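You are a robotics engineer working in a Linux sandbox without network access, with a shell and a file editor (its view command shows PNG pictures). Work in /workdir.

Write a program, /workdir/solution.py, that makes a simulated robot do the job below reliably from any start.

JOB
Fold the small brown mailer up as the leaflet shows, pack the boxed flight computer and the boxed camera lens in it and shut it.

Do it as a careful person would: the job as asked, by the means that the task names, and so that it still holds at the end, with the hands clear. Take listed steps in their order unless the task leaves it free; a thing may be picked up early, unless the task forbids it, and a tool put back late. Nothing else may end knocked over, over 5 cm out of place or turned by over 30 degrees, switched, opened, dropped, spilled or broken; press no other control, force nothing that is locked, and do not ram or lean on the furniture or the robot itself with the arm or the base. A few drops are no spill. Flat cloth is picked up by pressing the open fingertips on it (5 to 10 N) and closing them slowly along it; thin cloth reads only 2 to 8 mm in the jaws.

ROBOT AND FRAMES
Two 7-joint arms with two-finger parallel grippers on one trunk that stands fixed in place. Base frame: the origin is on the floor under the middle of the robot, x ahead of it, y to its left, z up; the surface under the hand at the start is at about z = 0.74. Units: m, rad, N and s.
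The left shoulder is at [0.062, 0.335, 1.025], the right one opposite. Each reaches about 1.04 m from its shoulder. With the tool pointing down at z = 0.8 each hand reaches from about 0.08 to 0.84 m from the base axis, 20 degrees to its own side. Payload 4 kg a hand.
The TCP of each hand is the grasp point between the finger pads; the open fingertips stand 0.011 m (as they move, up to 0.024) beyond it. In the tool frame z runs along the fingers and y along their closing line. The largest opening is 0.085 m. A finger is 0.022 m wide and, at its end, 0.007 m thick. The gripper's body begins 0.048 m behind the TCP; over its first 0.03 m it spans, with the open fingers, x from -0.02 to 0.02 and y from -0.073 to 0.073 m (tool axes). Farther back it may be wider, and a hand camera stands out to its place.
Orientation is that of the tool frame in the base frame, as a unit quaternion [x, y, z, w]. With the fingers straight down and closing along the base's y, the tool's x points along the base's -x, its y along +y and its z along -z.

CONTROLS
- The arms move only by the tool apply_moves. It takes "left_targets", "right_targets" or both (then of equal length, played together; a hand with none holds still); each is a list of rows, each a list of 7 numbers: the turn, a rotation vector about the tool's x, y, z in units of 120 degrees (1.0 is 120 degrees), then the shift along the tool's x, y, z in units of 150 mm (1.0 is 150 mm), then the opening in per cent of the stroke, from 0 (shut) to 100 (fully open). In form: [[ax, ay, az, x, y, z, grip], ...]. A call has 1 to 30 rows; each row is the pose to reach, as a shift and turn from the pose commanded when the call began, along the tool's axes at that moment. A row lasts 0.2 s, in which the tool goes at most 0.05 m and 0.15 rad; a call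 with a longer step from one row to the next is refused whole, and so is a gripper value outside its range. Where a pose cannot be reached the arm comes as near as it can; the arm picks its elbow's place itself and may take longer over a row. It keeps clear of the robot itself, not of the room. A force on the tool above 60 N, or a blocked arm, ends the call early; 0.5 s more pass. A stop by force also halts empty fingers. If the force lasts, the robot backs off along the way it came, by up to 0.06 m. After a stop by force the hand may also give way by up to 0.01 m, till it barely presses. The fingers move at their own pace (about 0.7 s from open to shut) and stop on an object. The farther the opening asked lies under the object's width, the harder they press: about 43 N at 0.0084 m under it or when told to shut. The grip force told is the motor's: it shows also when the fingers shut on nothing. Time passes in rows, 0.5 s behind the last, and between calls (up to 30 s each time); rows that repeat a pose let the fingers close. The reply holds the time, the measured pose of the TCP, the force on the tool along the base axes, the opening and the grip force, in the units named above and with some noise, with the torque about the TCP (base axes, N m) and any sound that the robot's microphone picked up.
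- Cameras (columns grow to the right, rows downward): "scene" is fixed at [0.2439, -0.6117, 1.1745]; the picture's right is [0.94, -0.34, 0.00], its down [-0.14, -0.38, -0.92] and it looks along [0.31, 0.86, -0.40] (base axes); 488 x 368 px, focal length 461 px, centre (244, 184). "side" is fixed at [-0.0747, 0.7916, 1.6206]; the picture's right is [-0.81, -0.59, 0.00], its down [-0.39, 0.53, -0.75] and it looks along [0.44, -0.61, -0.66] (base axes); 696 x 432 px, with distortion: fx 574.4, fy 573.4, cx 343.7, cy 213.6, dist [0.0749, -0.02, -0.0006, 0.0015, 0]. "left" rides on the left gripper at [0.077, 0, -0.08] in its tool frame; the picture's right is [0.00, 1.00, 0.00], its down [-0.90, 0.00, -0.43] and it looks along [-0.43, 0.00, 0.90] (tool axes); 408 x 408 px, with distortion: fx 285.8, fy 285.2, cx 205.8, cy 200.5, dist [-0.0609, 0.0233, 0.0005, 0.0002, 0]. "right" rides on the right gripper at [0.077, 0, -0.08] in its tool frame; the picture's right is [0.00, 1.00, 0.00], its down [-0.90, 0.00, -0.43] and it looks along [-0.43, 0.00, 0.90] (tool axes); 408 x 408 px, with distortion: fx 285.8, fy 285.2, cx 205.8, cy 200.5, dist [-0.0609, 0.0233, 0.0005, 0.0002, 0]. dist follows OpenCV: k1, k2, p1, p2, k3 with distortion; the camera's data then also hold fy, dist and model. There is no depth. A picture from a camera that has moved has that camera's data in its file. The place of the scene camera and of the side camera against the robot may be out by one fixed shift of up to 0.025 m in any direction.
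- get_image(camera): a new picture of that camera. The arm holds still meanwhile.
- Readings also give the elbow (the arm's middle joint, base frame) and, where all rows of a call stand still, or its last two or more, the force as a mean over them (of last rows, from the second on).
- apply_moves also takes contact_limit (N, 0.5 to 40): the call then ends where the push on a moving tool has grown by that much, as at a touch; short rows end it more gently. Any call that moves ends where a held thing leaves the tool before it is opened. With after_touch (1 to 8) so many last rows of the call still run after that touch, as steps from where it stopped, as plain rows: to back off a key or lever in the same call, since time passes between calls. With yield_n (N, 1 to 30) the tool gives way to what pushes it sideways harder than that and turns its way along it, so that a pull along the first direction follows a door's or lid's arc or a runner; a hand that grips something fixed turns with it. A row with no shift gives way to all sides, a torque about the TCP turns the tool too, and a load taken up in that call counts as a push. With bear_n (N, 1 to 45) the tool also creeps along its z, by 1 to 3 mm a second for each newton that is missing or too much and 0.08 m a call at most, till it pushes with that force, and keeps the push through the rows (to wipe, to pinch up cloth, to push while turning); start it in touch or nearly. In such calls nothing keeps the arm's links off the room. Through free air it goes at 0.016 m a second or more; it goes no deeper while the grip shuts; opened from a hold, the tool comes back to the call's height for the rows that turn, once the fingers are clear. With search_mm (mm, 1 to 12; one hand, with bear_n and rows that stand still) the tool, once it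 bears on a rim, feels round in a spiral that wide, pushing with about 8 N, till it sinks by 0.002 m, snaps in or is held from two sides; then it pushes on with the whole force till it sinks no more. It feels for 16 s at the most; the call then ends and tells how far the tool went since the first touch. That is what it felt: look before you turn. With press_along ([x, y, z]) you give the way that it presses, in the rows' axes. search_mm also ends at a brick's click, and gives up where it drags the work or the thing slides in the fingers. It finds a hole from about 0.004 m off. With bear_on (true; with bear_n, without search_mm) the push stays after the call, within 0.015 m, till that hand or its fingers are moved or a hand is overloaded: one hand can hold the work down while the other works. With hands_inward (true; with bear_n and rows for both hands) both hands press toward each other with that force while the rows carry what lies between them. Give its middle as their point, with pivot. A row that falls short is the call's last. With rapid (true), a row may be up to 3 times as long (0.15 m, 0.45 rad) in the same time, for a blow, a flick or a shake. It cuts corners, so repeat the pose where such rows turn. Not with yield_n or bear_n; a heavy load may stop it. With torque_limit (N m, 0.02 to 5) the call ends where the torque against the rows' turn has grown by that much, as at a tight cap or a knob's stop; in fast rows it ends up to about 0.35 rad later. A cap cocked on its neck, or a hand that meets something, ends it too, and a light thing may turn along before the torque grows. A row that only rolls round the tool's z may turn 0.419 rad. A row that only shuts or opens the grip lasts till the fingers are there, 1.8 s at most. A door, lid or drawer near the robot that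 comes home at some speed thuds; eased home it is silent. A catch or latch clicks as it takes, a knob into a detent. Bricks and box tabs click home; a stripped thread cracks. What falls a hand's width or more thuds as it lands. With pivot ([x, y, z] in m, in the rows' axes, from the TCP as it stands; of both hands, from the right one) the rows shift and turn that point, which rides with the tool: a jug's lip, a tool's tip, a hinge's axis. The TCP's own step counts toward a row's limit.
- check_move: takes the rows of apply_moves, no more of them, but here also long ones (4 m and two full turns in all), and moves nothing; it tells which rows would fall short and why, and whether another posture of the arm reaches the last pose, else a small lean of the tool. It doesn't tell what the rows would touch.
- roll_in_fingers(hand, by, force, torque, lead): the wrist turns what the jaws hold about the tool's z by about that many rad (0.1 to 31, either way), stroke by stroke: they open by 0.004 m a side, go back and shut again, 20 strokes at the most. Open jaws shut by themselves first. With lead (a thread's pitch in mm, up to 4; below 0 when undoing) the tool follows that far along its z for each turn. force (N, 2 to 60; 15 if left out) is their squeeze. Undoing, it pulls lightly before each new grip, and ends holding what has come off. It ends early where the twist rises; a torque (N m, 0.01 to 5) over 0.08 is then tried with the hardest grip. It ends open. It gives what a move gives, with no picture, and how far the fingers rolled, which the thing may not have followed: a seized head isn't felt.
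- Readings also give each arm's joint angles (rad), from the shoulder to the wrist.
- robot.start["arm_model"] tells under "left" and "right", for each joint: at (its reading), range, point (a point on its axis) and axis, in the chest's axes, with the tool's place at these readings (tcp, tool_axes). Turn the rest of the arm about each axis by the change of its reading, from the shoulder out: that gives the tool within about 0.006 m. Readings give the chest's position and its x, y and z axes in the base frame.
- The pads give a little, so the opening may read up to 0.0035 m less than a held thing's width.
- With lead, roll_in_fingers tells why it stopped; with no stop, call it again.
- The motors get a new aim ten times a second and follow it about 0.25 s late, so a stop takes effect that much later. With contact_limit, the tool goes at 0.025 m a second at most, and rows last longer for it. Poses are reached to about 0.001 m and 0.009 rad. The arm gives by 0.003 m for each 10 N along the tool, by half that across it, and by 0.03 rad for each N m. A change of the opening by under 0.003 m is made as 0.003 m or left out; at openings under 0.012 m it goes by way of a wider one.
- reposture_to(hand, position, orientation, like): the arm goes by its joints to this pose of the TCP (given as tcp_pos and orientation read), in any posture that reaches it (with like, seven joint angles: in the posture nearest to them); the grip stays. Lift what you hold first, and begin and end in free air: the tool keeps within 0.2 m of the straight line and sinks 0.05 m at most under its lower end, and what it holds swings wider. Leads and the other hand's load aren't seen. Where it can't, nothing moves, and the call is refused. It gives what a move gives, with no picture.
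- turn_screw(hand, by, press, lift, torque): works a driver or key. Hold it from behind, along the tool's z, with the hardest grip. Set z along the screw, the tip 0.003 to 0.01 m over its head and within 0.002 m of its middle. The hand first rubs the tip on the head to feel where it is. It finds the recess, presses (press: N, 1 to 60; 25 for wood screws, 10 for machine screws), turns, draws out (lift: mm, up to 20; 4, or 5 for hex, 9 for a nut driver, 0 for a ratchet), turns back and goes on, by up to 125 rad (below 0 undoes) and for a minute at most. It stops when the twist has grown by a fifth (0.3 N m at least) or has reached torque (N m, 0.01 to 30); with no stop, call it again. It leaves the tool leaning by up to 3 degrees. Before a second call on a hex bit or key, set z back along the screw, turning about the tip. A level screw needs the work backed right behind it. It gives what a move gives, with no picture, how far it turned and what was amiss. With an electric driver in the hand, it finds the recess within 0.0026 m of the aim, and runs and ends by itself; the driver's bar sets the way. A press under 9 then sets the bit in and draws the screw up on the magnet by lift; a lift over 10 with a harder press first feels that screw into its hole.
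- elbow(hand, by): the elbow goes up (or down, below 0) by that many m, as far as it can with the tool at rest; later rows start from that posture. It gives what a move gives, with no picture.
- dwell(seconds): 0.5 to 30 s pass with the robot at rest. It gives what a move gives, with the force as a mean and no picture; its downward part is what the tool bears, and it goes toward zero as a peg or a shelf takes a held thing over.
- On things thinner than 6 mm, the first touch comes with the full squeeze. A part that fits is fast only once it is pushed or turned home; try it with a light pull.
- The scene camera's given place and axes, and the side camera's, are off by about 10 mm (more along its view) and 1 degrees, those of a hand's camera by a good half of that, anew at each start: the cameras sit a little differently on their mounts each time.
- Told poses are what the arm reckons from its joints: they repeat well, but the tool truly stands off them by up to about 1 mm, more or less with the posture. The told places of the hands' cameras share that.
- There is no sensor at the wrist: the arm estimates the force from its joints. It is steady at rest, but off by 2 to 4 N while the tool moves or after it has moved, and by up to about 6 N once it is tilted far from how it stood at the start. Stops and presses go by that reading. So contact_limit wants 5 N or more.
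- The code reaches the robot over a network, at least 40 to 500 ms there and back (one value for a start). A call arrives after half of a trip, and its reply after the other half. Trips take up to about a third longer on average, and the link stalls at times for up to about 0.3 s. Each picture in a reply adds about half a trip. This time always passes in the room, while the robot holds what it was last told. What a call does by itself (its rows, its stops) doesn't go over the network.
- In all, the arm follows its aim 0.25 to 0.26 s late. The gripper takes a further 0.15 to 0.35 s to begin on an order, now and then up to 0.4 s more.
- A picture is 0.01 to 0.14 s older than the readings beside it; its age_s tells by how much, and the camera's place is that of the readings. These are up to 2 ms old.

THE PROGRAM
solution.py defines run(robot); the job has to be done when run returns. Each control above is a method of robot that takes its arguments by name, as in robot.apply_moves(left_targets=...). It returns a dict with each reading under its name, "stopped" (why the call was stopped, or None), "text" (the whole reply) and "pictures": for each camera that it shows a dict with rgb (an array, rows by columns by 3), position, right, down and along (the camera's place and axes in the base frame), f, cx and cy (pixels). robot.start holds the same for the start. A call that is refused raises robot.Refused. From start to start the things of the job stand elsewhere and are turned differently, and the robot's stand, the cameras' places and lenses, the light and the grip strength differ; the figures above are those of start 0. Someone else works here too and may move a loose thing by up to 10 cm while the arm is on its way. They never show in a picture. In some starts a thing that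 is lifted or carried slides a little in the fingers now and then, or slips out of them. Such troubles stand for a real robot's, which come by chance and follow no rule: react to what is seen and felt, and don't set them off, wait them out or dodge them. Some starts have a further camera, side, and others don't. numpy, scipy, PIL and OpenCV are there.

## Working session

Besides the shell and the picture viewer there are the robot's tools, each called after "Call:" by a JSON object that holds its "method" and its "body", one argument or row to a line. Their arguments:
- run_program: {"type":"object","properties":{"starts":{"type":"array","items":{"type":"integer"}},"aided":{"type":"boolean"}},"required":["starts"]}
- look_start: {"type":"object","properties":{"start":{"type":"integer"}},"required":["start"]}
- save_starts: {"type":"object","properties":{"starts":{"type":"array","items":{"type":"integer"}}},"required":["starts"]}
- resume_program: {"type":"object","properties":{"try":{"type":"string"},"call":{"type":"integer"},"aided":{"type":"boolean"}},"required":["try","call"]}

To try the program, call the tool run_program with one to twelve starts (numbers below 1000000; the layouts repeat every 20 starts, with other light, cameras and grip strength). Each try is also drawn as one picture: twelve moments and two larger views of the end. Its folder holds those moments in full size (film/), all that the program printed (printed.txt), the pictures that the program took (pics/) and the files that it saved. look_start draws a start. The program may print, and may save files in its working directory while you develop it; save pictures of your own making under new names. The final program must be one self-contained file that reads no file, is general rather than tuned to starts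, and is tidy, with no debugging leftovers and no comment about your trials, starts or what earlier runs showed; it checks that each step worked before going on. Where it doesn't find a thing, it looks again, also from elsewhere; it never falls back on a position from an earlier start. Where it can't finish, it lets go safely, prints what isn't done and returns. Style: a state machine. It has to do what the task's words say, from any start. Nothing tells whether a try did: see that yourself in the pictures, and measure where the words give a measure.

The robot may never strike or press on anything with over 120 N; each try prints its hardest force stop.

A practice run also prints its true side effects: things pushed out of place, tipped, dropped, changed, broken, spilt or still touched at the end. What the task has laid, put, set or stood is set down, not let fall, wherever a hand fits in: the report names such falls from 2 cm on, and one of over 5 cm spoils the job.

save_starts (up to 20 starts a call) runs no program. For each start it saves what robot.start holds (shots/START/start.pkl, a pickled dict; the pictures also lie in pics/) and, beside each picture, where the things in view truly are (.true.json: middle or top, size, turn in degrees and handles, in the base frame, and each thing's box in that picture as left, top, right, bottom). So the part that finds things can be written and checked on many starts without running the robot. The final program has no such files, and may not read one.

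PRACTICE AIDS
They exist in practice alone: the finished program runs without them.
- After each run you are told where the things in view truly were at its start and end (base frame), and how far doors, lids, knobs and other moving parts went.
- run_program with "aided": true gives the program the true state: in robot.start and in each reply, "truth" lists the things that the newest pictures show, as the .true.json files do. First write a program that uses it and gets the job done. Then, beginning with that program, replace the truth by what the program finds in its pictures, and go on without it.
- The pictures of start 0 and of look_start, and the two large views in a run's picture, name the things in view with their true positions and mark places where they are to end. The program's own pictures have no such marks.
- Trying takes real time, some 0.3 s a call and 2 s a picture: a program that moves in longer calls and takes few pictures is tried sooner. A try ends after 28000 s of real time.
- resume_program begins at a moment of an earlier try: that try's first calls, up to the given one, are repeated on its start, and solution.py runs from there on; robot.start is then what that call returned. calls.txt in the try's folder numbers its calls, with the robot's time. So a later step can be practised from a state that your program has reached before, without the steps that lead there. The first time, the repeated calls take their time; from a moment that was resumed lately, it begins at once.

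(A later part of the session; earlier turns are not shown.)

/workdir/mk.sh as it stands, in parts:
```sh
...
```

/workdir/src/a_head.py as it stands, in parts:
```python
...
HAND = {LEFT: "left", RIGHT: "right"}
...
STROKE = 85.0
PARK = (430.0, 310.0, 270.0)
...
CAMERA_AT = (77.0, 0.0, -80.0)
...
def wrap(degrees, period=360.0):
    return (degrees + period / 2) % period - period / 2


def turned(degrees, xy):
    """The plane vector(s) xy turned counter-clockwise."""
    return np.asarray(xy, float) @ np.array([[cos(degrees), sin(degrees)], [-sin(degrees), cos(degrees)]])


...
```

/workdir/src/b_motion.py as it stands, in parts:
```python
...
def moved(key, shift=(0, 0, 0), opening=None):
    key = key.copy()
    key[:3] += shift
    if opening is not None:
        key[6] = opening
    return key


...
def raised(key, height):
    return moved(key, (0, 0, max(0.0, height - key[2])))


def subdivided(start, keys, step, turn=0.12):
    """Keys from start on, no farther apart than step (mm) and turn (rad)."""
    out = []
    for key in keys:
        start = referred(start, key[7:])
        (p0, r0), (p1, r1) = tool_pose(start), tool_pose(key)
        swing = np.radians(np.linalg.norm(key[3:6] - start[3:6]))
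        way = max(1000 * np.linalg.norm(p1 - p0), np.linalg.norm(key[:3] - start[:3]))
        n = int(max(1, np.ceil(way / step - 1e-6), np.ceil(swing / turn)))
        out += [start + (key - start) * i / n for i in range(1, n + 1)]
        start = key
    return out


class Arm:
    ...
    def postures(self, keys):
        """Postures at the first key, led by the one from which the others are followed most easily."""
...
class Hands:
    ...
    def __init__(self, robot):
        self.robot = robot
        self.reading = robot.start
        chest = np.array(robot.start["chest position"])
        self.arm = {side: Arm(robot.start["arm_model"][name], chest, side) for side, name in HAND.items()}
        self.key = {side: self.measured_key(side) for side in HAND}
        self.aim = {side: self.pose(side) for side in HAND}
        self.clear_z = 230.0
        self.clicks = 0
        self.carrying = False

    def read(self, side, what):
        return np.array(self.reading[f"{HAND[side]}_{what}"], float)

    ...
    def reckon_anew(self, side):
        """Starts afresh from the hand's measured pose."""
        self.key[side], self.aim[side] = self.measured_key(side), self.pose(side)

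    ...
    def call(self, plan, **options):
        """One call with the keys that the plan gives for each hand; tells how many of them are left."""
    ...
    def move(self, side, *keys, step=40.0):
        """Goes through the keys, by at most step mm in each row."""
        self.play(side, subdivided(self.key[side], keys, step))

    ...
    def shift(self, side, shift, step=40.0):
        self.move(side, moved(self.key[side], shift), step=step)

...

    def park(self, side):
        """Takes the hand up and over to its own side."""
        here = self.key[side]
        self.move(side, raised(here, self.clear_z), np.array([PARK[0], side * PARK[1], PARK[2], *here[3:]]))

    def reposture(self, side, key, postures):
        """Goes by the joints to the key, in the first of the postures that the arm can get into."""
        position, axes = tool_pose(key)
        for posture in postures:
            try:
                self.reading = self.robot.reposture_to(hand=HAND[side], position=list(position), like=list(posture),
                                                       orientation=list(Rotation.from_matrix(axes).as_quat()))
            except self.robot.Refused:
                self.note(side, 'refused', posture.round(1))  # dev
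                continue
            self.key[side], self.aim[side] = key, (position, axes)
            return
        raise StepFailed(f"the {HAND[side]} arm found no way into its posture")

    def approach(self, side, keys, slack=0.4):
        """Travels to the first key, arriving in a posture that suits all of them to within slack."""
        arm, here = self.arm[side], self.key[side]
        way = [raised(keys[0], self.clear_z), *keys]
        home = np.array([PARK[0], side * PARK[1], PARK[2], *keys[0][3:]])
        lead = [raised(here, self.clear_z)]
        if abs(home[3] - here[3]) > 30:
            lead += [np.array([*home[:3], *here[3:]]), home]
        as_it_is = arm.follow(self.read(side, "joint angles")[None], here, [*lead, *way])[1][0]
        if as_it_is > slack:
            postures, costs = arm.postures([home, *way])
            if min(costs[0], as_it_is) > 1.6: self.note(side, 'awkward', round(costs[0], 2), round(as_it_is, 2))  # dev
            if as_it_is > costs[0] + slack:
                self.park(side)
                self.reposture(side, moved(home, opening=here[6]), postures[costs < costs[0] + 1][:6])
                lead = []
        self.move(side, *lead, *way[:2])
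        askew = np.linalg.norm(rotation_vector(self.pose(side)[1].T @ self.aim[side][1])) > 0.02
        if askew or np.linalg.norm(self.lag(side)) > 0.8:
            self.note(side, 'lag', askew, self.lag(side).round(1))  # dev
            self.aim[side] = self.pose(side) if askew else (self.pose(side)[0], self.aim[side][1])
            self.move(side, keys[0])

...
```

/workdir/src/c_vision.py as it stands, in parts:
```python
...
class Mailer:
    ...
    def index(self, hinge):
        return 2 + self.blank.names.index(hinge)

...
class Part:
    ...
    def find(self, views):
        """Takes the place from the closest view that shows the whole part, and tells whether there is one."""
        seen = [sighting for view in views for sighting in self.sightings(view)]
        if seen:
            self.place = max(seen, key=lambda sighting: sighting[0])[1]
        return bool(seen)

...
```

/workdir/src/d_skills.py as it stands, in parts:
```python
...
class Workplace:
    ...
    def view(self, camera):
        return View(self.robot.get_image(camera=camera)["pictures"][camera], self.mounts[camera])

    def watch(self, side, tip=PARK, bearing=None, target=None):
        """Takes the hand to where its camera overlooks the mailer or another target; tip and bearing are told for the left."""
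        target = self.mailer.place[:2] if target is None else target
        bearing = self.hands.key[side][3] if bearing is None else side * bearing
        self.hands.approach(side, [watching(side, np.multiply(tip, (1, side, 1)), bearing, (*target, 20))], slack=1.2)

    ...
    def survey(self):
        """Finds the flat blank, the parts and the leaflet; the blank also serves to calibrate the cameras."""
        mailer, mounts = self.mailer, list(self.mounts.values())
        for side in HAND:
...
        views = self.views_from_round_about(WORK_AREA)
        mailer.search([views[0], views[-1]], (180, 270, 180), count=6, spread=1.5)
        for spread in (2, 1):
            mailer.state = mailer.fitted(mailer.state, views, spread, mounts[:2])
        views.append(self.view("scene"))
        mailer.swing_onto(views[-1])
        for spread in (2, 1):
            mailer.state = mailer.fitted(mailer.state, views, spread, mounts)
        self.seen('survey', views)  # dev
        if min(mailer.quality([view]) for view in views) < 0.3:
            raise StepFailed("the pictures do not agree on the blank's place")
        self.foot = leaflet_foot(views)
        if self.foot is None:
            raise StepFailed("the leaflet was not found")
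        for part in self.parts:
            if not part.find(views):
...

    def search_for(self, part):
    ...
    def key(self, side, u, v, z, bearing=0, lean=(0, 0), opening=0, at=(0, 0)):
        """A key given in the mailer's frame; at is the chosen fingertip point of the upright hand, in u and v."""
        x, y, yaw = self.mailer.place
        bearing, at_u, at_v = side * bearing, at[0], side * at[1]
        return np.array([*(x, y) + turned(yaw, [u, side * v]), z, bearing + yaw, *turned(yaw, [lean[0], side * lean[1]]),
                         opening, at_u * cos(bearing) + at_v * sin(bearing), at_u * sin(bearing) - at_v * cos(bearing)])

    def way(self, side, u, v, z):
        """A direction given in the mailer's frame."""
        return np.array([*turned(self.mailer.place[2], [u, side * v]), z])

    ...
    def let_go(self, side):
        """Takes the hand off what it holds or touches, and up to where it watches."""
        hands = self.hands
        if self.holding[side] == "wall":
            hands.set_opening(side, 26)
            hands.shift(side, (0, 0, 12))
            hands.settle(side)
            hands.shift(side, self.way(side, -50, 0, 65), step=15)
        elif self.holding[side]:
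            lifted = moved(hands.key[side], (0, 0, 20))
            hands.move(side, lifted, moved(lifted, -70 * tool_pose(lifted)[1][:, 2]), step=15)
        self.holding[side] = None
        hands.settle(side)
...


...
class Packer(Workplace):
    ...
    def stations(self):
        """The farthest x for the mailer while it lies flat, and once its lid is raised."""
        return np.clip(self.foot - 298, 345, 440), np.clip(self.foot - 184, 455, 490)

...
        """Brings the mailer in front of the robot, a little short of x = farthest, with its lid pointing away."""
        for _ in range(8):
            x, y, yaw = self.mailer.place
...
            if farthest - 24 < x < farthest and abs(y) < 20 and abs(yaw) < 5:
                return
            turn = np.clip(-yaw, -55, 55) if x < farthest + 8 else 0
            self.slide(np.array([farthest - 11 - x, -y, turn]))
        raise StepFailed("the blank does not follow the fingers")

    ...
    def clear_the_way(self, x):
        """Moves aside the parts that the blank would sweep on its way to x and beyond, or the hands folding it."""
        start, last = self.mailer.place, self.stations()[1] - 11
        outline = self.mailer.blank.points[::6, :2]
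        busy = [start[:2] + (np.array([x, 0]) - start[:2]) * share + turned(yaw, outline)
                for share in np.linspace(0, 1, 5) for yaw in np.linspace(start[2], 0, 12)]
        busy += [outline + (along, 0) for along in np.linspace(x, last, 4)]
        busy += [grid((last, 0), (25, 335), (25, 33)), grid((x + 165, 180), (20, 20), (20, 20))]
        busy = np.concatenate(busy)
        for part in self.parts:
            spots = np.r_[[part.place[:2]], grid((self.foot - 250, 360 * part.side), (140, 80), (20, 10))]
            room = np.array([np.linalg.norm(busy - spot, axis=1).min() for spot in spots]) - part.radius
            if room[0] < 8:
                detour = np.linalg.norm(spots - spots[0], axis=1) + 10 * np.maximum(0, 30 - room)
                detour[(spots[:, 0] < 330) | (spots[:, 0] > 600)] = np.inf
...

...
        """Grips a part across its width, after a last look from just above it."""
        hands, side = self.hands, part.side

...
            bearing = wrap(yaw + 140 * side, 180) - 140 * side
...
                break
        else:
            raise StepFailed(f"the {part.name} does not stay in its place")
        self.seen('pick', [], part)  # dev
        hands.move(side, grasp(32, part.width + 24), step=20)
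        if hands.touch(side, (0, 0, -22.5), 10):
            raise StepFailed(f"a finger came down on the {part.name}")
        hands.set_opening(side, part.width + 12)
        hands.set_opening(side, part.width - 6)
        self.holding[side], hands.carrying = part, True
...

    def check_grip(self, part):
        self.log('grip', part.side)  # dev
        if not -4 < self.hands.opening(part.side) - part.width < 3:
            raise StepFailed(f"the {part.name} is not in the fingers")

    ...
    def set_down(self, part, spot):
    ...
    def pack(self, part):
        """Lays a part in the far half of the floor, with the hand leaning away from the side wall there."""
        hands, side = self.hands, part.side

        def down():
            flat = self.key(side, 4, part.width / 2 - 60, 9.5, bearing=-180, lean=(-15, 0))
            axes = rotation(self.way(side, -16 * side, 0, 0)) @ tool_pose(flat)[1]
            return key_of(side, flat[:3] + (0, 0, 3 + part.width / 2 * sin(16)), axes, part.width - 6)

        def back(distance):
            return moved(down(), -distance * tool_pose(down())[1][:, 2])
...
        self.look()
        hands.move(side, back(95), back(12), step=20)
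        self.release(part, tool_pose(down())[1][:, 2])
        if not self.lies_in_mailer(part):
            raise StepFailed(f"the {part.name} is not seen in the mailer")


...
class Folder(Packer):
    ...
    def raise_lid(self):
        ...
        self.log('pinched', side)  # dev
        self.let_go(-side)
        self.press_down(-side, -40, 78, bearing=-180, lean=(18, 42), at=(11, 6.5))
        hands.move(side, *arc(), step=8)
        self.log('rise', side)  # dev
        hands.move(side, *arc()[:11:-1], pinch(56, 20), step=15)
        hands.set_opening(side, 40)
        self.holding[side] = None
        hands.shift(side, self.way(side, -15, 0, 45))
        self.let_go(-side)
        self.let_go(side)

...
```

```bash
cd /workdir; python3 - <<'E'
def sub(f,*pairs):
    s=open(f).read()
    for a,b in pairs:
        assert s.count(a)==1,(a,s.count(a)); s=s.replace(a,b)
    open(f,'w').write(s)
open('/workdir/dev/ed.py','w').write('''def sub(f,*pairs):
    f='/workdir/src/'+f; s=open(f).read()
    for a,b in pairs:
        assert s.count(a)==1,(a,s.count(a)); s=s.replace(a,b)
    open(f,'w').write(s)
def between(f,a,b,new):
    f='/workdir/src/'+f; s=open(f).read(); i=s.index(a); j=s.index(b,i); open(f,'w').write(s[:i]+new+s[j:])
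''')
exec(open('/workdir/dev/ed.py').read())
sub('b_motion.py',("self.clear_z = 230.0","self.clear_z = OVER_TABLE"))
sub('a_head.py',("WORK_AREA","OVER_TABLE, OVER_LID = 100.0, 230.0\nWORK_AREA"))
between('b_motion.py',"    def park(self","    def reposture(",'''    def park(self, side):
        """Takes the hand up and over to its own side, as near as its present posture allows."""
        here = self.key[side]
        rows = subdivided(here, [raised(here, self.clear_z), parked(side, here)], 40)
        if self.call({side: rows[:30]}):
            self.reckon_anew(side)

''')
sub('b_motion.py',("def subdivided(",'''def parked(side, key):
    return np.array([PARK[0], side * PARK[1], PARK[2], key[3], *key[4:6] / 2, *key[6:]])


def subdivided('''),
("home = np.array([PARK[0], side * PARK[1], PARK[2], *keys[0][3:]])","home = parked(side, keys[0])"),
("lead += [np.array([*home[:3], *here[3:]]), home]","lead += [parked(side, here), home]"))
sub('d_skills.py',("""        for side in HAND:
            self.hands.park(side)
        for mount in mounts:
            mount[:] = 0
        mailer.state[:3] = *WORK_AREA, 0
""","""        mailer.state[:3] = *WORK_AREA, 0
        for mount in mounts:
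            mount[:] = 0
        for side in HAND:
            self.watch(side)
"""),
("""            hands.shift(side, self.way(side, -50, 0, 65), step=15)
""","""            clear = moved(hands.key[side], self.way(side, -50, 0, 65))
            hands.move(side, clear, np.array([*clear[:3] + (0, 0, 30), clear[3], *clear[4:6] / 2, *clear[6:]]), step=15)
"""),
("""        hands.shift(side, self.way(side, -15, 0, 45))
""","""        hands.shift(side, self.way(side, -15, 0, 45))
        hands.clear_z = OVER_LID
"""),
("np.clip(self.foot - 298, 345, 440), np.clip(self.foot - 184, 455, 490)","np.clip(self.foot - 308, 335, 425), np.clip(self.foot - 193, 450, 478)"),
('"""The farthest x for the mailer while','"""The x for the mailer while'),
("""    def align(self, farthest):
        \"\"\"Brings the mailer in front of the robot, a little short of x = farthest, with its lid pointing away.\"\"\"""",
"""    def align(self, station):
        \"\"\"Brings the mailer to x = station in front of the robot, with its lid pointing away.\"\"\""""),
("self.clear_the_way(farthest - 11)","self.clear_the_way(station)"),
("farthest - 24 < x < farthest and","abs(x - station) < 10 and"),
("x < farthest + 8 else","x < station + 18 else"),("[farthest - 11 - x,","[station - x,"),("self.stations()[1] - 11","self.stations()[1]"),
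("""        def grasp(z, opening=STROKE):
            x, y, yaw = part.place
            bearing = wrap(yaw + 140 * side, 180) - 140 * side
            return np.array([x, y, z, bearing, *turned(bearing, (15, 0)), opening, 0, 0])
        for _ in range(3):
            hover = grasp(85)
            hands.approach(side, [hover, grasp(9.5), *then])
            if not part.find([self.view(HAND[side])]):
                self.search_for(part)
            elif np.linalg.norm(grasp(85)[:4] - hover[:4]) < 20:
                break
""","""        def grasp(about, z, opening=STROKE):
            x, y, yaw = part.place
            bearing = about + wrap(yaw - about, 180)
            return np.array([x, y, z, bearing, *turned(bearing, (15, 0)), opening, 0, 0])

        def route(about):
            return [grasp(about, 85), grasp(about, 9.5), *then(grasp(about, 9.5, part.width - 6))]
        for _ in range(3):
            hover, *rest = min(map(route, (-140 * side, 40 * side)), key=lambda keys: max(1, hands.arm[side].postures(keys)[1][0]))
            hands.approach(side, [hover, *rest])
            if not part.find([self.view(HAND[side])]):
                self.search_for(part)
            elif np.linalg.norm(grasp(hover[3], 85)[:4] - hover[:4]) < 20:
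                break
"""),
("grasp(32, part.width + 24)","grasp(hover[3], 32, part.width + 24)"),
("""    def pick(self, part, then=()):
        \"\"\"Grips a part across its width, after a last look from just above it.\"\"\"""","""    def pick(self, part, then):
        \"\"\"Grips a part across its width, after a last look from just above it; then gives the keys that follow a grip.\"\"\""""),
("""                self.pick(part)
                self.set_down(part, spots[detour.argmin()])
""","""                spot = spots[detour.argmin()]
                self.pick(part, lambda grip: [np.array([*spot, *grip[2:]])])
                self.set_down(part, spot)
"""),
("""        self.pick(part, [back(95), down()])
        hands.shift(side, (0, 0, back(95)[2] - hands.key[side][2]), step=20)
        self.check_grip(part)
        hands.move(side, np.array([*hands.key[side][:3], *down()[3:]]), back(95), step=20)
""","""
        def carry(grip):
            over = back(95)
            beside = self.key(side, 0, 290, over[2])[:3]
            return [raised(grip, over[2]), np.array([*beside, *grip[3:]]), np.array([*beside, *over[3:]]), over]
        self.pick(part, lambda grip: [*carry(grip), down()])
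        hands.move(side, *carry(hands.key[side]), step=20)
"""))
E
(python3 dev/stub.py 0 7 9 4 11 15 8 10 16 17 > /tmp/o1 2>&1 & python3 dev/stub.py 6 14 18 19 1 2 3 5 12 13 > /tmp/o2 2>&1; wait); cat /tmp/o1 /tmp/o2 | grep -v "^The mailer" | cut -c1-250
```

```text
   before RAISE_LID {'right': (2.9, [-0.1, 0.2, -0.2, 1.7, 0.0, 1.2, 3.0], [430.0, -310.0, 257.0, -180.0, 0.0, -0.0])}
   before PACK_COMPUTER {'right': (2.84, [-0.4, 0.1, -0.5, 1.9, 0.0, 1.0, 3.0], [430.0, -310.0, 270.0, -180.0, -10.0, -0.0]), 'left': (2.79, [-0.4, 0.1, -0.5, 1.9, 0.0, 1.0, 3.0], [430.0, 310.0, 270.0, -180.0, -10.0, -0.0])}
0 750 [472.73   0.12   0.12] red[ 509. -201.]>[ 583. -280.] slide slide slide t 974 calls 328 rep 25 pics 109 cpu 8
   before PACK_COMPUTER {'right': (3.05, [-0.2, 0.0, -0.3, 1.9, 0.0, 1.0, 3.1], [430.0, -310.0, 270.0, -180.0, -10.0, 0.0]), 'left': (3.05, [-0.2, 0.0, -0.3, 1.9, 0.0, 1.0, 3.1], [430.0, 310.0, 270.0, -180.0, -10.0, 0.0])}
   before SHUT {'left': (5.41, [0.3, 0.0, 0.2, 1.9, -0.0, 1.1, 3.1], [430.0, 310.0, 270.0, -180.0, -9.0, 0.0])}
7 650 [458.88   0.04  -0.01] slide slide slide t 958 calls 319 rep 26 pics 105 cpu 8
   before PACK_COMPUTER {'right': (2.93, [-0.4, 0.1, -0.5, 1.9, 0.0, 1.0, 3.0], [430.0, -310.0, 270.0, -180.0, -10.0, -0.0]), 'left': (2.85, [-0.4, 0.1, -0.4, 1.9, 0.0, 1.0, 3.0], [430.0, 310.0, 270.0, -180.0, -10.0, -0.0])}
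9 700 [469.7   -0.     0.13] blue[465. 260.]>[373. 350.] red[ 397. -323.]>[ 393. -360.] slide slide slide slide slide t 1017 calls 351 rep 23 pics 125 cpu 9
   before RAISE_LID {'left': (6.83, [0.1, 0.2, 0.1, 1.7, -0.0, 1.2, 3.1], [430.0, 310.0, 257.0, -180.0, -0.0, -0.0])}
   before PACK_COMPUTER {'right': (2.87, [-0.5, 0.1, -0.5, 1.9, 0.0, 1.0, 3.0], [430.0, -310.0, 270.0, -180.0, -10.0, -0.0]), 'left': (2.75, [-0.4, 0.1, -0.5, 1.9, 0.0, 1.0, 3.0], [430.0, 310.0, 270.0, -180.0, -10.0, -0.0])}
4 800 [472.74  -0.17   0.25] blue[512. 182.]>[593. 280.] slide slide slide t 979 calls 329 rep 26 pics 109 cpu 8
   before FRONT_WALL {'left': (1.78, [-0.2, 0.7, 0.4, 1.4, -0.7, 2.0, -2.4], [425.0, 300.0, 263.0, -182.0, 26.0, 50.0])}
   before BACK_WALL {'left': (1.78, [-0.2, 0.7, 0.4, 1.4, -0.7, 2.0, -2.4], [425.0, 300.0, 263.0, -182.0, 26.0, 50.0])}
   before PACK_COMPUTER {'right': (3.05, [-0.2, 0.0, -0.3, 1.9, 0.0, 1.0, 3.1], [430.0, -310.0, 270.0, -180.0, -10.0, 0.0]), 'left': (3.05, [-0.2, 0.0, -0.3, 1.9, 0.0, 1.0, 3.1], [430.0, 310.0, 270.0, -180.0, -10.0, 0.0])}
   before SHUT {'left': (5.48, [0.3, 0.0, 0.2, 1.9, -0.0, 1.1, 3.1], [430.0, 310.0, 270.0, -180.0, -9.0, 0.0])}
11 650 [458.85   0.01  -0.02] red[ 414. -258.]>[ 363. -280.] slide slide slide slide t 1004 calls 339 rep 26 pics 115 cpu 8
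   before RAISE_LID {'left': (2.14, [-0.3, 0.2, -0.4, 1.7, 0.1, 1.2, 3.0], [430.0, 310.0, 257.0, -180.0, -0.0, -0.0]), 'right': (2.21, [-0.3, 0.2, -0.4, 1.7, 0.1, 1.2, 3.0], [430.0, -310.0, 257.0, -180.0, 0.0, 0.0])}
   before FRONT_WALL {'left': (1.72, [-0.2, 0.7, 0.3, 1.4, -0.7, 2.0, -2.5], [425.0, 300.0, 263.0, -182.0, 27.0, 49.0])}
   before BACK_WALL {'left': (1.72, [-0.2, 0.7, 0.3, 1.4, -0.7, 2.0, -2.5], [425.0, 300.0, 263.0, -182.0, 27.0, 49.0])}
   before PACK_COMPUTER {'right': (3.05, [-0.2, 0.0, -0.3, 1.9, 0.0, 1.0, 3.1], [430.0, -310.0, 270.0, -180.0, -10.0, 0.0]), 'left': (3.05, [-0.2, 0.0, -0.3, 1.9, 0.0, 1.0, 3.1], [430.0, 310.0, 270.0, -180.0, -10.0, 0.0])}
   before SHUT {'left': (5.51, [0.3, 0.0, 0.2, 1.9, -0.0, 1.1, 3.1], [430.0, 310.0, 270.0, -180.0, -9.0, 0.0])}
15 650 [458.83   0.04  -0.02] red[ 430. -235.]>[ 363. -280.] slide slide slide t 986 calls 331 rep 26 pics 109 cpu 8
   before RAISE_LID {'left': (4.45, [0.0, 0.2, -0.0, 1.7, 0.0, 1.2, 3.1], [430.0, 310.0, 257.0, -180.0, 0.0, -0.0])}
   before PACK_COMPUTER {'right': (3.05, [-0.2, 0.0, -0.3, 1.9, 0.0, 1.0, 3.1], [430.0, -310.0, 270.0, -180.0, -10.0, -0.0]), 'left': (3.05, [-0.2, 0.0, -0.3, 1.9, 0.0, 1.0, 3.1], [430.0, 310.0, 270.0, -180.0, -10.0, -0.0])}
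   before SHUT {'left': (5.39, [0.3, 0.0, 0.2, 1.9, 0.0, 1.1, 3.1], [430.0, 310.0, 270.0, -180.0, -9.0, -0.0])}
8 650 [458.85  -0.01   0.03] blue[379. 234.]>[343. 290.] red[ 386. -402.]>[ 383. -430.] slide slide slide slide t 1032 calls 351 rep 27 pics 119 cpu 9
   before PACK_COMPUTER {'right': (3.05, [-0.2, 0.0, -0.3, 1.9, 0.0, 1.0, 3.1], [430.0, -310.0, 270.0, -180.0, -10.0, -0.0]), 'left': (3.05, [-0.2, 0.0, -0.3, 1.9, 0.0, 1.0, 3.1], [430.0, 310.0, 270.0, -180.0, -10.0, -0.0])}
   before SHUT {'left': (5.48, [0.3, 0.0, 0.2, 1.9, -0.0, 1.1, 3.1], [430.0, 310.0, 270.0, -180.0, -9.0, -0.0])}
10 650 [458.87  -0.07   0.  ] blue[393. 285.]>[343. 290.] red[ 403. -338.]>[ 383. -370.] slide slide slide t 999 calls 340 rep 26 pics 113 cpu 8
   before PACK_COMPUTER {'right': (2.84, [-0.4, 0.1, -0.5, 1.9, 0.0, 1.0, 3.0], [430.0, -310.0, 270.0, -180.0, -10.0, -0.0]), 'left': (2.78, [-0.4, 0.1, -0.5, 1.9, 0.0, 1.0, 3.0], [430.0, 310.0, 270.0, -180.0, -10.0, -0.0])}
16 750 [472.75  -0.01   0.14] blue[443. 302.]>[363. 300.] red[ 444. -312.]>[ 383. -310.] slide slide slide t 980 calls 335 rep 23 pics 113 cpu 8
   before PACK_COMPUTER {'right': (2.85, [-0.4, 0.1, -0.5, 1.9, 0.0, 1.0, 3.0], [430.0, -310.0, 270.0, -180.0, -10.0, 0.0]), 'left': (2.89, [-0.4, 0.1, -0.5, 1.9, 0.0, 1.0, 3.0], [430.0, 310.0, 270.0, -180.0, -10.0, 0.0])}
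17 700 [469.71   0.    -0.05] blue[441. 348.]>[393. 380.] red[ 429. -317.]>[ 393. -360.] slide slide slide slide t 1022 calls 348 rep 26 pics 119 cpu 9
   before PACK_COMPUTER {'right': (2.9, [-0.4, 0.1, -0.5, 1.9, 0.0, 1.0, 3.0], [430.0, -310.0, 270.0, -180.0, -10.0, -0.0]), 'left': (2.86, [-0.4, 0.1, -0.5, 1.9, 0.0, 1.0, 3.0], [430.0, 310.0, 270.0, -180.0, -10.0, -0.0])}
6 700 [469.73   0.01   0.08] slide slide slide t 956 calls 319 rep 26 pics 105 cpu 8
   before PACK_COMPUTER {'right': (2.82, [-0.4, 0.1, -0.5, 1.9, 0.0, 1.0, 3.0], [430.0, -310.0, 270.0, -180.0, -10.0, -0.0]), 'left': (2.79, [-0.4, 0.1, -0.5, 1.9, 0.0, 1.0, 3.0], [430.0, 310.0, 270.0, -180.0, -10.0, -0.0])}
14 750 [472.71  -0.01   0.1 ] blue[493. 305.]>[583. 310.] red[ 526. -313.]>[ 583. -330.] slide slide slide slide t 1018 calls 349 rep 26 pics 119 cpu 9
   before PACK_COMPUTER {'right': (2.9, [-0.4, 0.1, -0.5, 1.9, 0.0, 1.0, 3.0], [430.0, -310.0, 270.0, -180.0, -10.0, -0.0]), 'left': (2.84, [-0.4, 0.1, -0.5, 1.9, 0.0, 1.0, 3.0], [430.0, 310.0, 270.0, -180.0, -10.0, -0.0])}
18 700 [469.7    0.     0.13] red[ 469. -253.]>[ 373. -280.] slide slide slide slide t 1004 calls 339 rep 26 pics 115 cpu 8
   before RAISE_LID {'left': (6.75, [0.1, 0.2, 0.1, 1.7, -0.0, 1.2, 3.1], [430.0, 310.0, 257.0, -180.0, -0.0, 0.0]), 'right': (1.77, [0.8, 0.2, 0.9, 1.8, -0.2, 1.2, -3.0], [430.0, -310.0, 257.0, -180.0, -0.0, -0.0])}
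   before PACK_COMPUTER {'right': (3.05, [-0.2, 0.0, -0.3, 1.9, 0.0, 1.0, 3.1], [430.0, -310.0, 270.0, -180.0, -10.0, 0.0]), 'left': (3.05, [-0.2, 0.0, -0.3, 1.9, 0.0, 1.0, 3.1], [430.0, 310.0, 270.0, -180.0, -10.0, 0.0])}
   before SHUT {'left': (5.53, [0.3, 0.0, 0.2, 1.9, -0.0, 1.1, 3.1], [430.0, 310.0, 270.0, -180.0, -9.0, 0.0])}
19 650 [458.86  -0.08  -0.02] blue[392. 202.]>[343. 290.] slide slide slide t 982 calls 329 rep 25 pics 109 cpu 8
   before PACK_COMPUTER {'right': (2.78, [-0.4, 0.1, -0.5, 1.9, 0.0, 1.0, 3.0], [430.0, -310.0, 270.0, -180.0, -10.0, 0.0]), 'left': (2.83, [-0.4, 0.1, -0.5, 1.9, 0.1, 1.0, 3.0], [430.0, 310.0, 270.0, -180.0, -10.0, 0.0])}
1 750 [472.77   0.25  -0.17] blue[457. 313.]>[383. 360.] red[ 521. -278.]>[ 583. -280.] slide slide t 942 calls 322 rep 23 pics 107 cpu 8
   before RAISE_LID {'left': (2.39, [-0.2, 0.2, -0.3, 1.7, 0.1, 1.2, 3.0], [430.0, 310.0, 257.0, -180.0, -0.0, -0.0])}
   before PACK_COMPUTER {'right': (2.75, [-0.4, 0.1, -0.5, 1.9, 0.0, 1.0, 3.0], [430.0, -310.0, 270.0, -180.0, -10.0, 0.0]), 'left': (2.87, [-0.4, 0.1, -0.5, 1.9, 0.0, 1.0, 3.0], [430.0, 310.0, 270.0, -180.0, -10.0, 0.0])}
2 750 [472.83  -0.57  -0.23] blue[532. 256.]>[583. 280.] red[ 497. -300.]>[ 583. -310.] slide slide t 982 calls 333 rep 27 pics 107 cpu 8
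   before RAISE_LID {'left': (1.74, [-0.4, 0.2, -0.5, 1.7, 0.1, 1.2, 3.0], [430.0, 310.0, 257.0, -180.0, -0.0, -0.0])}
   before PACK_COMPUTER {'right': (2.85, [-0.4, 0.1, -0.4, 1.9, 0.0, 1.0, 3.0], [430.0, -310.0, 270.0, -180.0, -10.0, 0.0]), 'left': (2.92, [-0.4, 0.1, -0.5, 1.9, 0.0, 1.0, 3.0], [430.0, 310.0, 270.0, -180.0, -10.0, 0.0])}
3 700 [469.45   0.    -0.16] blue[482. 306.]>[473. 410.] slide slide t 948 calls 317 rep 25 pics 103 cpu 8
   before RAISE_LID {'right': (2.01, [-0.3, 0.2, -0.4, 1.7, 0.1, 1.2, 3.0], [430.0, -310.0, 257.0, -180.0, -0.0, -0.0])}
   before PACK_COMPUTER {'right': (2.84, [-0.4, 0.1, -0.5, 1.9, 0.0, 1.0, 3.0], [430.0, -310.0, 270.0, -180.0, -10.0, -0.0]), 'left': (2.77, [-0.4, 0.1, -0.5, 1.9, 0.0, 1.0, 3.0], [430.0, 310.0, 270.0, -180.0, -10.0, -0.0])}
5 750 [472.6    1.21   0.09] blue[483. 379.]>[483. 410.] red[ 491. -208.]>[ 583. -280.] slide slide t 973 calls 328 rep 26 pics 107 cpu 8
   before RAISE_LID {'left': (1.75, [-0.4, 0.2, -0.5, 1.7, 0.1, 1.2, 3.0], [430.0, 310.0, 257.0, -180.0, -0.0, -0.0])}
   before PACK_COMPUTER {'right': (2.93, [-0.4, 0.1, -0.5, 1.9, 0.0, 1.0, 3.0], [430.0, -310.0, 270.0, -180.0, -10.0, -0.0]), 'left': (2.81, [-0.4, 0.1, -0.4, 1.9, 0.0, 1.0, 3.0], [430.0, 310.0, 270.0, -180.0, -10.0, -0.0])}
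12 700 [469.74  -0.1    0.21] red[ 399. -338.]>[ 373. -380.] slide slide slide t 972 calls 327 rep 25 pics 109 cpu 8
   before PACK_COMPUTER {'right': (3.05, [-0.2, 0.0, -0.3, 1.9, 0.0, 1.0, 3.1], [430.0, -310.0, 270.0, -180.0, -10.0, 0.0]), 'left': (3.05, [-0.2, 0.0, -0.3, 1.9, 0.0, 1.0, 3.1], [430.0, 310.0, 270.0, -180.0, -10.0, 0.0])}
   before SHUT {'left': (5.53, [0.3, 0.0, 0.2, 1.9, -0.0, 1.1, 3.1], [430.0, 310.0, 270.0, -180.0, -9.0, 0.0])}
13 650 [458.85  -0.01  -0.04] blue[432. 293.]>[363. 310.] red[ 381. -291.]>[ 363. -340.] slide slide slide slide t 1034 calls 351 rep 27 pics 119 cpu 9
```

```bash
cd /workdir; ls; cat mk.sh; wc -l src/* dev/*.py; cat src/a_head.py src/b_motion.py
```

```text
__pycache__
dev
mk.sh
old
pics
runs
shots
solution.py
src
start0
summ.py
#!/bin/bash
# mk.sh dev [STOP_STATE] [stage.json]  |  mk.sh final
cd /workdir; S="src/a_head.py src/b_motion.py src/c_vision.py src/d_skills.py src/e_job.py"
if [ "$1" = final ]; then cat $S | grep -v '# dev$' | python3 -c "import sys,re; print(re.sub(r'\n{4,}','\n\n\n',sys.stdin.read()),end='')" > solution.py
else cat $S dev/armmodel.py dev/real.py > solution.py; echo "STOP='$2'" >> solution.py
 if [ -n "$3" ]; then echo "RESUME=json.loads('''$(cat $3)''')" >> solution.py; else echo "RESUME=None" >> solution.py; fi
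fi; python3 -m py_compile solution.py
    68 src/a_head.py
   280 src/b_motion.py
   342 src/c_vision.py
   555 src/d_skills.py
   126 src/e_job.py
     1 dev/armmodel.py
     7 dev/ed.py
    19 dev/exp1.py
    29 dev/exp2.py
    31 dev/exp3.py
    27 dev/exp4.py
    28 dev/exp5.py
    43 dev/exp6.py
    34 dev/exp7.py
    18 dev/geo.py
    74 dev/harness.py
     8 dev/hp.py
    59 dev/lib0.py
    94 dev/lib1.py
   178 dev/mock.py
    23 dev/ortho.py
    66 dev/real.py
    15 dev/show.py
    64 dev/stub.py
    17 dev/survey_exp.py
    25 dev/vis.py
  2231 total
"""Folds the mailer, packs the two boxed parts in it and shuts it.

Lengths are in mm and angles in degrees unless noted; heights count from the table top.
The mailer's frame has its origin in the middle of the floor panel, u toward the lid and v to
the left.  Motions are written for the left hand and mirrored for the right one.
"""
from enum import Enum

import cv2
import numpy as np
from scipy.optimize import least_squares
from scipy.spatial.transform import Rotation

LEFT, RIGHT = 1, -1
HAND = {LEFT: "left", RIGHT: "right"}
TABLE_Z = 740.0
STROKE = 85.0
PARK = (430.0, 310.0, 270.0)
OVER_TABLE, OVER_LID = 100.0, 230.0
WORK_AREA = (430.0, 0.0)
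CAMERA_AT = (77.0, 0.0, -80.0)
CAMERA_AIM = (-0.3, 0.0, 0.954)
EDGE_CONTRAST = 0.018
EDGE_SHADOW = 2.0
PART_HEIGHT = 17.0
SET_TIME = 8.0
ATTEMPTS = 4


class StepFailed(Exception):
    """A step did not have the effect that it should have."""


def sin(degrees):
    return np.sin(np.radians(degrees))


def cos(degrees):
    return np.cos(np.radians(degrees))


def wrap(degrees, period=360.0):
    return (degrees + period / 2) % period - period / 2


def turned(degrees, xy):
    """The plane vector(s) xy turned counter-clockwise."""
    return np.asarray(xy, float) @ np.array([[cos(degrees), sin(degrees)], [-sin(degrees), cos(degrees)]])


def rotation(vector_degrees):
    return cv2.Rodrigues(np.radians(np.asarray(vector_degrees, float)))[0]


def rotation_vector(matrix):
    return Rotation.from_matrix(matrix).as_rotvec()


def grid(centre, spans, steps):
    """The points of a regular grid, one to a row."""
    lines = [c + step * np.arange(-(span // step), span // step + 1) for c, span, step in zip(centre, spans, steps)]
    return np.stack(np.meshgrid(*lines), -1).reshape(-1, len(lines))


def grown(mask, pixels):
    return cv2.dilate(np.uint8(mask), np.ones((2 * pixels + 1,) * 2, np.uint8)) > 0


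# ---------------------------------------------------------------- arms and hands
#
# A "key" is a hand pose as nine numbers: x, y, z of a chosen point at the fingertips; the
# compass bearing of the hand's camera; the wrist's lean toward x and toward y; the opening;
# and the place of that chosen point along the tool's x and y.

def fingertip_reach(opening):
    """How far the fingertips stand beyond the TCP."""
    return np.sqrt(57.5 ** 2 - (opening / 2 - 5.7) ** 2) - 33.2


def tool_pose(key):
    """TCP position (m) and tool axes of a key."""
    x, y, z, bearing, lean_x, lean_y, opening, at_x, at_y = key
    upright = np.array([[cos(bearing), sin(bearing), 0], [sin(bearing), -cos(bearing), 0], [0, 0, -1]])
    axes = rotation([-lean_y, lean_x, 0]) @ upright
    return ([x, y, z + TABLE_Z] - axes @ [at_x, at_y, fingertip_reach(opening)]) / 1000, axes


def key_of(side, tip, axes, opening):
    """The key of a hand whose fingertips are centred on tip."""
    wrist = -axes[:, 2]
    lean = wrist[:2] / max(np.linalg.norm(wrist[:2]), 1e-9) * np.degrees(np.arccos(np.clip(wrist[2], -1, 1)))
    camera = rotation([lean[1], -lean[0], 0]) @ axes[:, 0]
    bearing = wrap(np.degrees(np.arctan2(camera[1], camera[0])) + 40 * side) - 40 * side
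    return np.array([*tip, bearing, *lean, opening, 0, 0])


def watching(side, tip, bearing, target):
    """The key of an open hand at tip, leaning so that its camera has the target in sight."""
    key = np.array([*tip, bearing, 0, 0, STROKE, 0, 0], float)
    for _ in range(8):
        position, axes = tool_pose(key)
        sight = np.array(target) + (0, 0, TABLE_Z) - 1000 * position - axes @ CAMERA_AT
        turn = np.degrees(np.cross(axes @ CAMERA_AIM, sight / np.linalg.norm(sight)))
        key[4:6] = key_of(side, tip, rotation(turn) @ axes, STROKE)[4:6]
    return key


def moved(key, shift=(0, 0, 0), opening=None):
    key = key.copy()
    key[:3] += shift
    if opening is not None:
        key[6] = opening
    return key


def referred(key, at):
    """The same pose, told by another point at the fingertips."""
    return np.array([*key[:3] + tool_pose(key)[1][:, :2] @ (at - key[7:]), *key[3:7], *at])


def raised(key, height):
    return moved(key, (0, 0, max(0.0, height - key[2])))


def parked(side, key):
    return np.array([PARK[0], side * PARK[1], PARK[2], key[3], *key[4:6] / 2, *key[6:]])


def subdivided(start, keys, step, turn=0.12):
    """Keys from start on, no farther apart than step (mm) and turn (rad)."""
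    out = []
    for key in keys:
        start = referred(start, key[7:])
        (p0, r0), (p1, r1) = tool_pose(start), tool_pose(key)
        swing = np.radians(np.linalg.norm(key[3:6] - start[3:6]))
        way = max(1000 * np.linalg.norm(p1 - p0), np.linalg.norm(key[:3] - start[:3]))
        n = int(max(1, np.ceil(way / step - 1e-6), np.ceil(swing / turn)))
        out += [start + (key - start) * i / n for i in range(1, n + 1)]
        start = key
    return out


class Arm:
    """Kinematics of one arm, used to pick postures that keep its joints off their ends."""

    def __init__(self, model, chest, side):
        self.side = side
        self.at = np.array(model["at"])
        self.axes = np.array(model["axis"]) / np.linalg.norm(model["axis"], axis=1)[:, None]
        self.points = np.array(model["point"]) + chest
        self.low, self.high = np.array(model["range"]).T
        self.tcp = np.array(model["tcp"]) + chest
        self.tool = Rotation.from_matrix(np.array(model["tool_axes"]).T).as_matrix()

    def forward(self, q):
        """TCP, tool axes, joint points and joint axes for a batch of postures."""
        frame, origin = np.tile(np.eye(3), (len(q), 1, 1)), np.zeros((len(q), 3))
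        points, axes = [], []
        for axis, point, angle in zip(self.axes, self.points, (q - self.at).T[:, :, None, None]):
            points.append(frame @ point + origin)
            axes.append(frame @ axis)
            k = np.cross(np.eye(3), axis)
            frame = frame @ (np.eye(3) + np.sin(angle) * k + (1 - np.cos(angle)) * k @ k)
            origin = points[-1] - frame @ point
        return frame @ self.tcp + origin, frame @ self.tool, np.stack(points, 1), np.stack(axes, 1)

    def reach(self, q, key, rounds):
        """The postures q moved to the key by the least joint motion, and how awkward each is."""
        position, orientation = tool_pose(key)
        for _ in range(rounds):
            tcp, tool, points, axes = self.forward(q)
            miss = np.hstack([position - tcp, 0.3 * rotation_vector(orientation @ tool.transpose(0, 2, 1))])
            jacobian = np.concatenate([np.cross(axes, tcp[:, None] - points), 0.3 * axes], 2)
            normal = jacobian.transpose(0, 2, 1) @ jacobian + 1e-4 * np.eye(6)
            step = (jacobian @ np.linalg.solve(normal, miss[..., None]))[..., 0]
            q = np.clip(q + step / np.maximum(1, abs(step).max(1, keepdims=True) / 0.5), self.low, self.high)
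        room = np.minimum(q - self.low, self.high - q)
        elbow = points[:, 3]
        cost = (np.exp(-room / 0.15).sum(1) * 3 + np.exp(-(q[:, 5] / 0.3) ** 2) + 0.1 * q[:, 2] ** 2
                + 8 * np.maximum(0, 0.17 - self.side * elbow[:, 1]) + 8 * np.maximum(0, 1.15 - elbow[:, 2]))
        return q, cost + 300 * np.maximum(0, np.linalg.norm(miss, axis=1) - 0.003)

    def follow(self, q, start, keys):
        """The postures q at the end of the keys, and the worst awkwardness on the way."""
        worst = np.zeros(len(q))
        for key in subdivided(start, keys, 50, 0.2):
            q, cost = self.reach(q, key, 3)
            worst = np.maximum(worst, cost)
        return q, worst

    def postures(self, keys):
        """Postures at the first key, led by the one from which the others are followed most easily."""
        seeds = np.array([[0.5, 0.5, swivel, 1.7, roll, bend, spin] for swivel in (-0.9, -0.45, 0, 0.45, 0.9)
                          for roll in (-2.2, -1, 0, 1, 2.2) for bend in (-1.1, 1.1) for spin in (-1.8, 0, 1.8)])
        q, cost = self.reach(seeds, keys[0], 20)
        worst = np.maximum(cost, self.follow(q, keys[0], keys[1:])[1])
        order = worst.argsort()
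        return q[order], worst[order]


class Hands:
    """Moves the hands through keys and keeps track of what they were last told."""

    def __init__(self, robot):
        self.robot = robot
        self.reading = robot.start
        chest = np.array(robot.start["chest position"])
        self.arm = {side: Arm(robot.start["arm_model"][name], chest, side) for side, name in HAND.items()}
        self.key = {side: self.measured_key(side) for side in HAND}
        self.aim = {side: self.pose(side) for side in HAND}
        self.clear_z = OVER_TABLE
        self.clicks = 0
        self.carrying = False

    def read(self, side, what):
        return np.array(self.reading[f"{HAND[side]}_{what}"], float)

    def opening(self, side):
        return 1000 * float(self.read(side, "grip_width"))

    def pose(self, side):
        return self.read(side, "tcp_pos"), Rotation.from_quat(self.read(side, "orientation")).as_matrix()

    def measured_key(self, side):
        position, axes = self.pose(side)
        opening = np.clip(self.opening(side), 0, STROKE)
        return key_of(side, 1000 * position + axes[:, 2] * fingertip_reach(opening) - [0, 0, TABLE_Z], axes, opening)

    def lag(self, side):
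        """Where the hand is, less where it was sent."""
        return 1000 * (self.read(side, "tcp_pos") - tool_pose(self.key[side])[0])

    def settle(self, side):
        """Takes the hand's measured place for the commanded one; exact when it bears no load."""
        self.key[side] = moved(self.key[side], self.lag(side))
        self.aim[side] = self.read(side, "tcp_pos"), self.aim[side][1]

    def reckon_anew(self, side):
        """Starts afresh from the hand's measured pose."""
        self.key[side], self.aim[side] = self.measured_key(side), self.pose(side)

    def rows(self, side, keys):
        p0, r0 = self.aim[side]
        return [[*rotation_vector(r0.T @ r) / np.radians(120), *r0.T @ (p - p0) / 0.15, 100 * key[6] / STROKE]
                for key, (p, r) in zip(keys, map(tool_pose, keys))]

    def call(self, plan, **options):
        """One call with the keys that the plan gives for each hand; tells how many of them are left."""
        self.reading = self.robot.apply_moves(**{HAND[side] + "_targets": self.rows(side, keys) for side, keys in plan.items()},
                                              **options)
        self.clicks += "click" in self.reading["text"]
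        whole = not self.reading["stopped"] and "out of reach" not in self.reading["text"]
        for side, keys in plan.items():
            if whole:
                self.key[side], self.aim[side], left = keys[-1], tool_pose(keys[-1]), 0
            else:
                p0, r0 = self.aim[side] = self.pose(side)
                nearest = int(np.argmin([np.linalg.norm(p - p0) + 0.1 * np.linalg.norm(r - r0) for p, r in map(tool_pose, keys)]))
                self.key[side], left = keys[nearest], len(keys) - nearest
                self.settle(side)
        return left

    def send(self, side, keys, **options):
        """Plays up to 30 keys, and takes them up again where the fingers have merely lost touch."""
        for _ in range(12):
            left = self.call({side: keys}, **options)
            if not left or (self.reading["stopped"] and "contact_limit" in options):
                return
            if self.carrying or "left the tool" not in str(self.reading["stopped"]):
                break
            keys = keys[-left:]
        raise StepFailed(f"the {HAND[side]} hand was held up ({self.reading['stopped'] or 'out of reach'})")

    def move(self, side, *keys, step=40.0):
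        """Goes through the keys, by at most step mm in each row."""
        self.play(side, subdivided(self.key[side], keys, step))

    def play(self, side, rows):
        for first in range(0, len(rows), 30):
            self.send(side, rows[first:first + 30])

    def shift(self, side, shift, step=40.0):
        self.move(side, moved(self.key[side], shift), step=step)

    def set_opening(self, side, opening):
        self.send(side, [moved(self.key[side], opening=opening)] * 2)

    def wait(self, seconds):
        self.reading = self.robot.dwell(seconds=seconds)

    def touch(self, side, shift, force=6):
        """Moves by shift at most, and tells whether it stopped at something."""
        self.send(side, subdivided(self.key[side], [moved(self.key[side], shift)], 3)[:30], contact_limit=force)
        return bool(self.reading["stopped"])

    def bear(self, side, force, direction, rows=None, stay=False):
        """Pushes in a direction of the base frame, standing still or going through rows."""
        along = tool_pose(self.key[side])[1].T @ direction
        self.send(side, rows or [self.key[side]] * 4, bear_n=force, press_along=list(along), **({"bear_on": True} if stay else {}))
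        self.settle(side)

    def park(self, side):
        """Takes the hand up and over to its own side, as near as its present posture allows."""
        here = self.key[side]
        rows = subdivided(here, [raised(here, self.clear_z), parked(side, here)], 40)
        if self.call({side: rows[:30]}):
            self.reckon_anew(side)

    def reposture(self, side, key, postures):
        """Goes by the joints to the key, in the first of the postures that the arm can get into."""
        position, axes = tool_pose(key)
        for posture in postures:
            try:
                self.reading = self.robot.reposture_to(hand=HAND[side], position=list(position), like=list(posture),
                                                       orientation=list(Rotation.from_matrix(axes).as_quat()))
            except self.robot.Refused:
                self.note(side, 'refused', posture.round(1))  # dev
                continue
            self.key[side], self.aim[side] = key, (position, axes)
            return
        raise StepFailed(f"the {HAND[side]} arm found no way into its posture")

    def approach(self, side, keys, slack=0.4):
        """Travels to the first key, arriving in a posture that suits all of them to within slack."""
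        arm, here = self.arm[side], self.key[side]
        way = [raised(keys[0], self.clear_z), *keys]
        home = parked(side, keys[0])
        lead = [raised(here, self.clear_z)]
        if abs(home[3] - here[3]) > 30:
            lead += [parked(side, here), home]
        as_it_is = arm.follow(self.read(side, "joint angles")[None], here, [*lead, *way])[1][0]
        if as_it_is > slack:
            postures, costs = arm.postures([home, *way])
            if min(costs[0], as_it_is) > 1.6: self.note(side, 'awkward', round(costs[0], 2), round(as_it_is, 2))  # dev
            if as_it_is > costs[0] + slack:
                self.park(side)
                self.reposture(side, moved(home, opening=here[6]), postures[costs < costs[0] + 1][:6])
                lead = []
        self.move(side, *lead, *way[:2])
        askew = np.linalg.norm(rotation_vector(self.pose(side)[1].T @ self.aim[side][1])) > 0.02
        if askew or np.linalg.norm(self.lag(side)) > 0.8:
            self.note(side, 'lag', askew, self.lag(side).round(1))  # dev
            self.aim[side] = self.pose(side) if askew else (self.pose(side)[0], self.aim[side][1])
            self.move(side, keys[0])

    def note(self, *what): pass  # dev
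```

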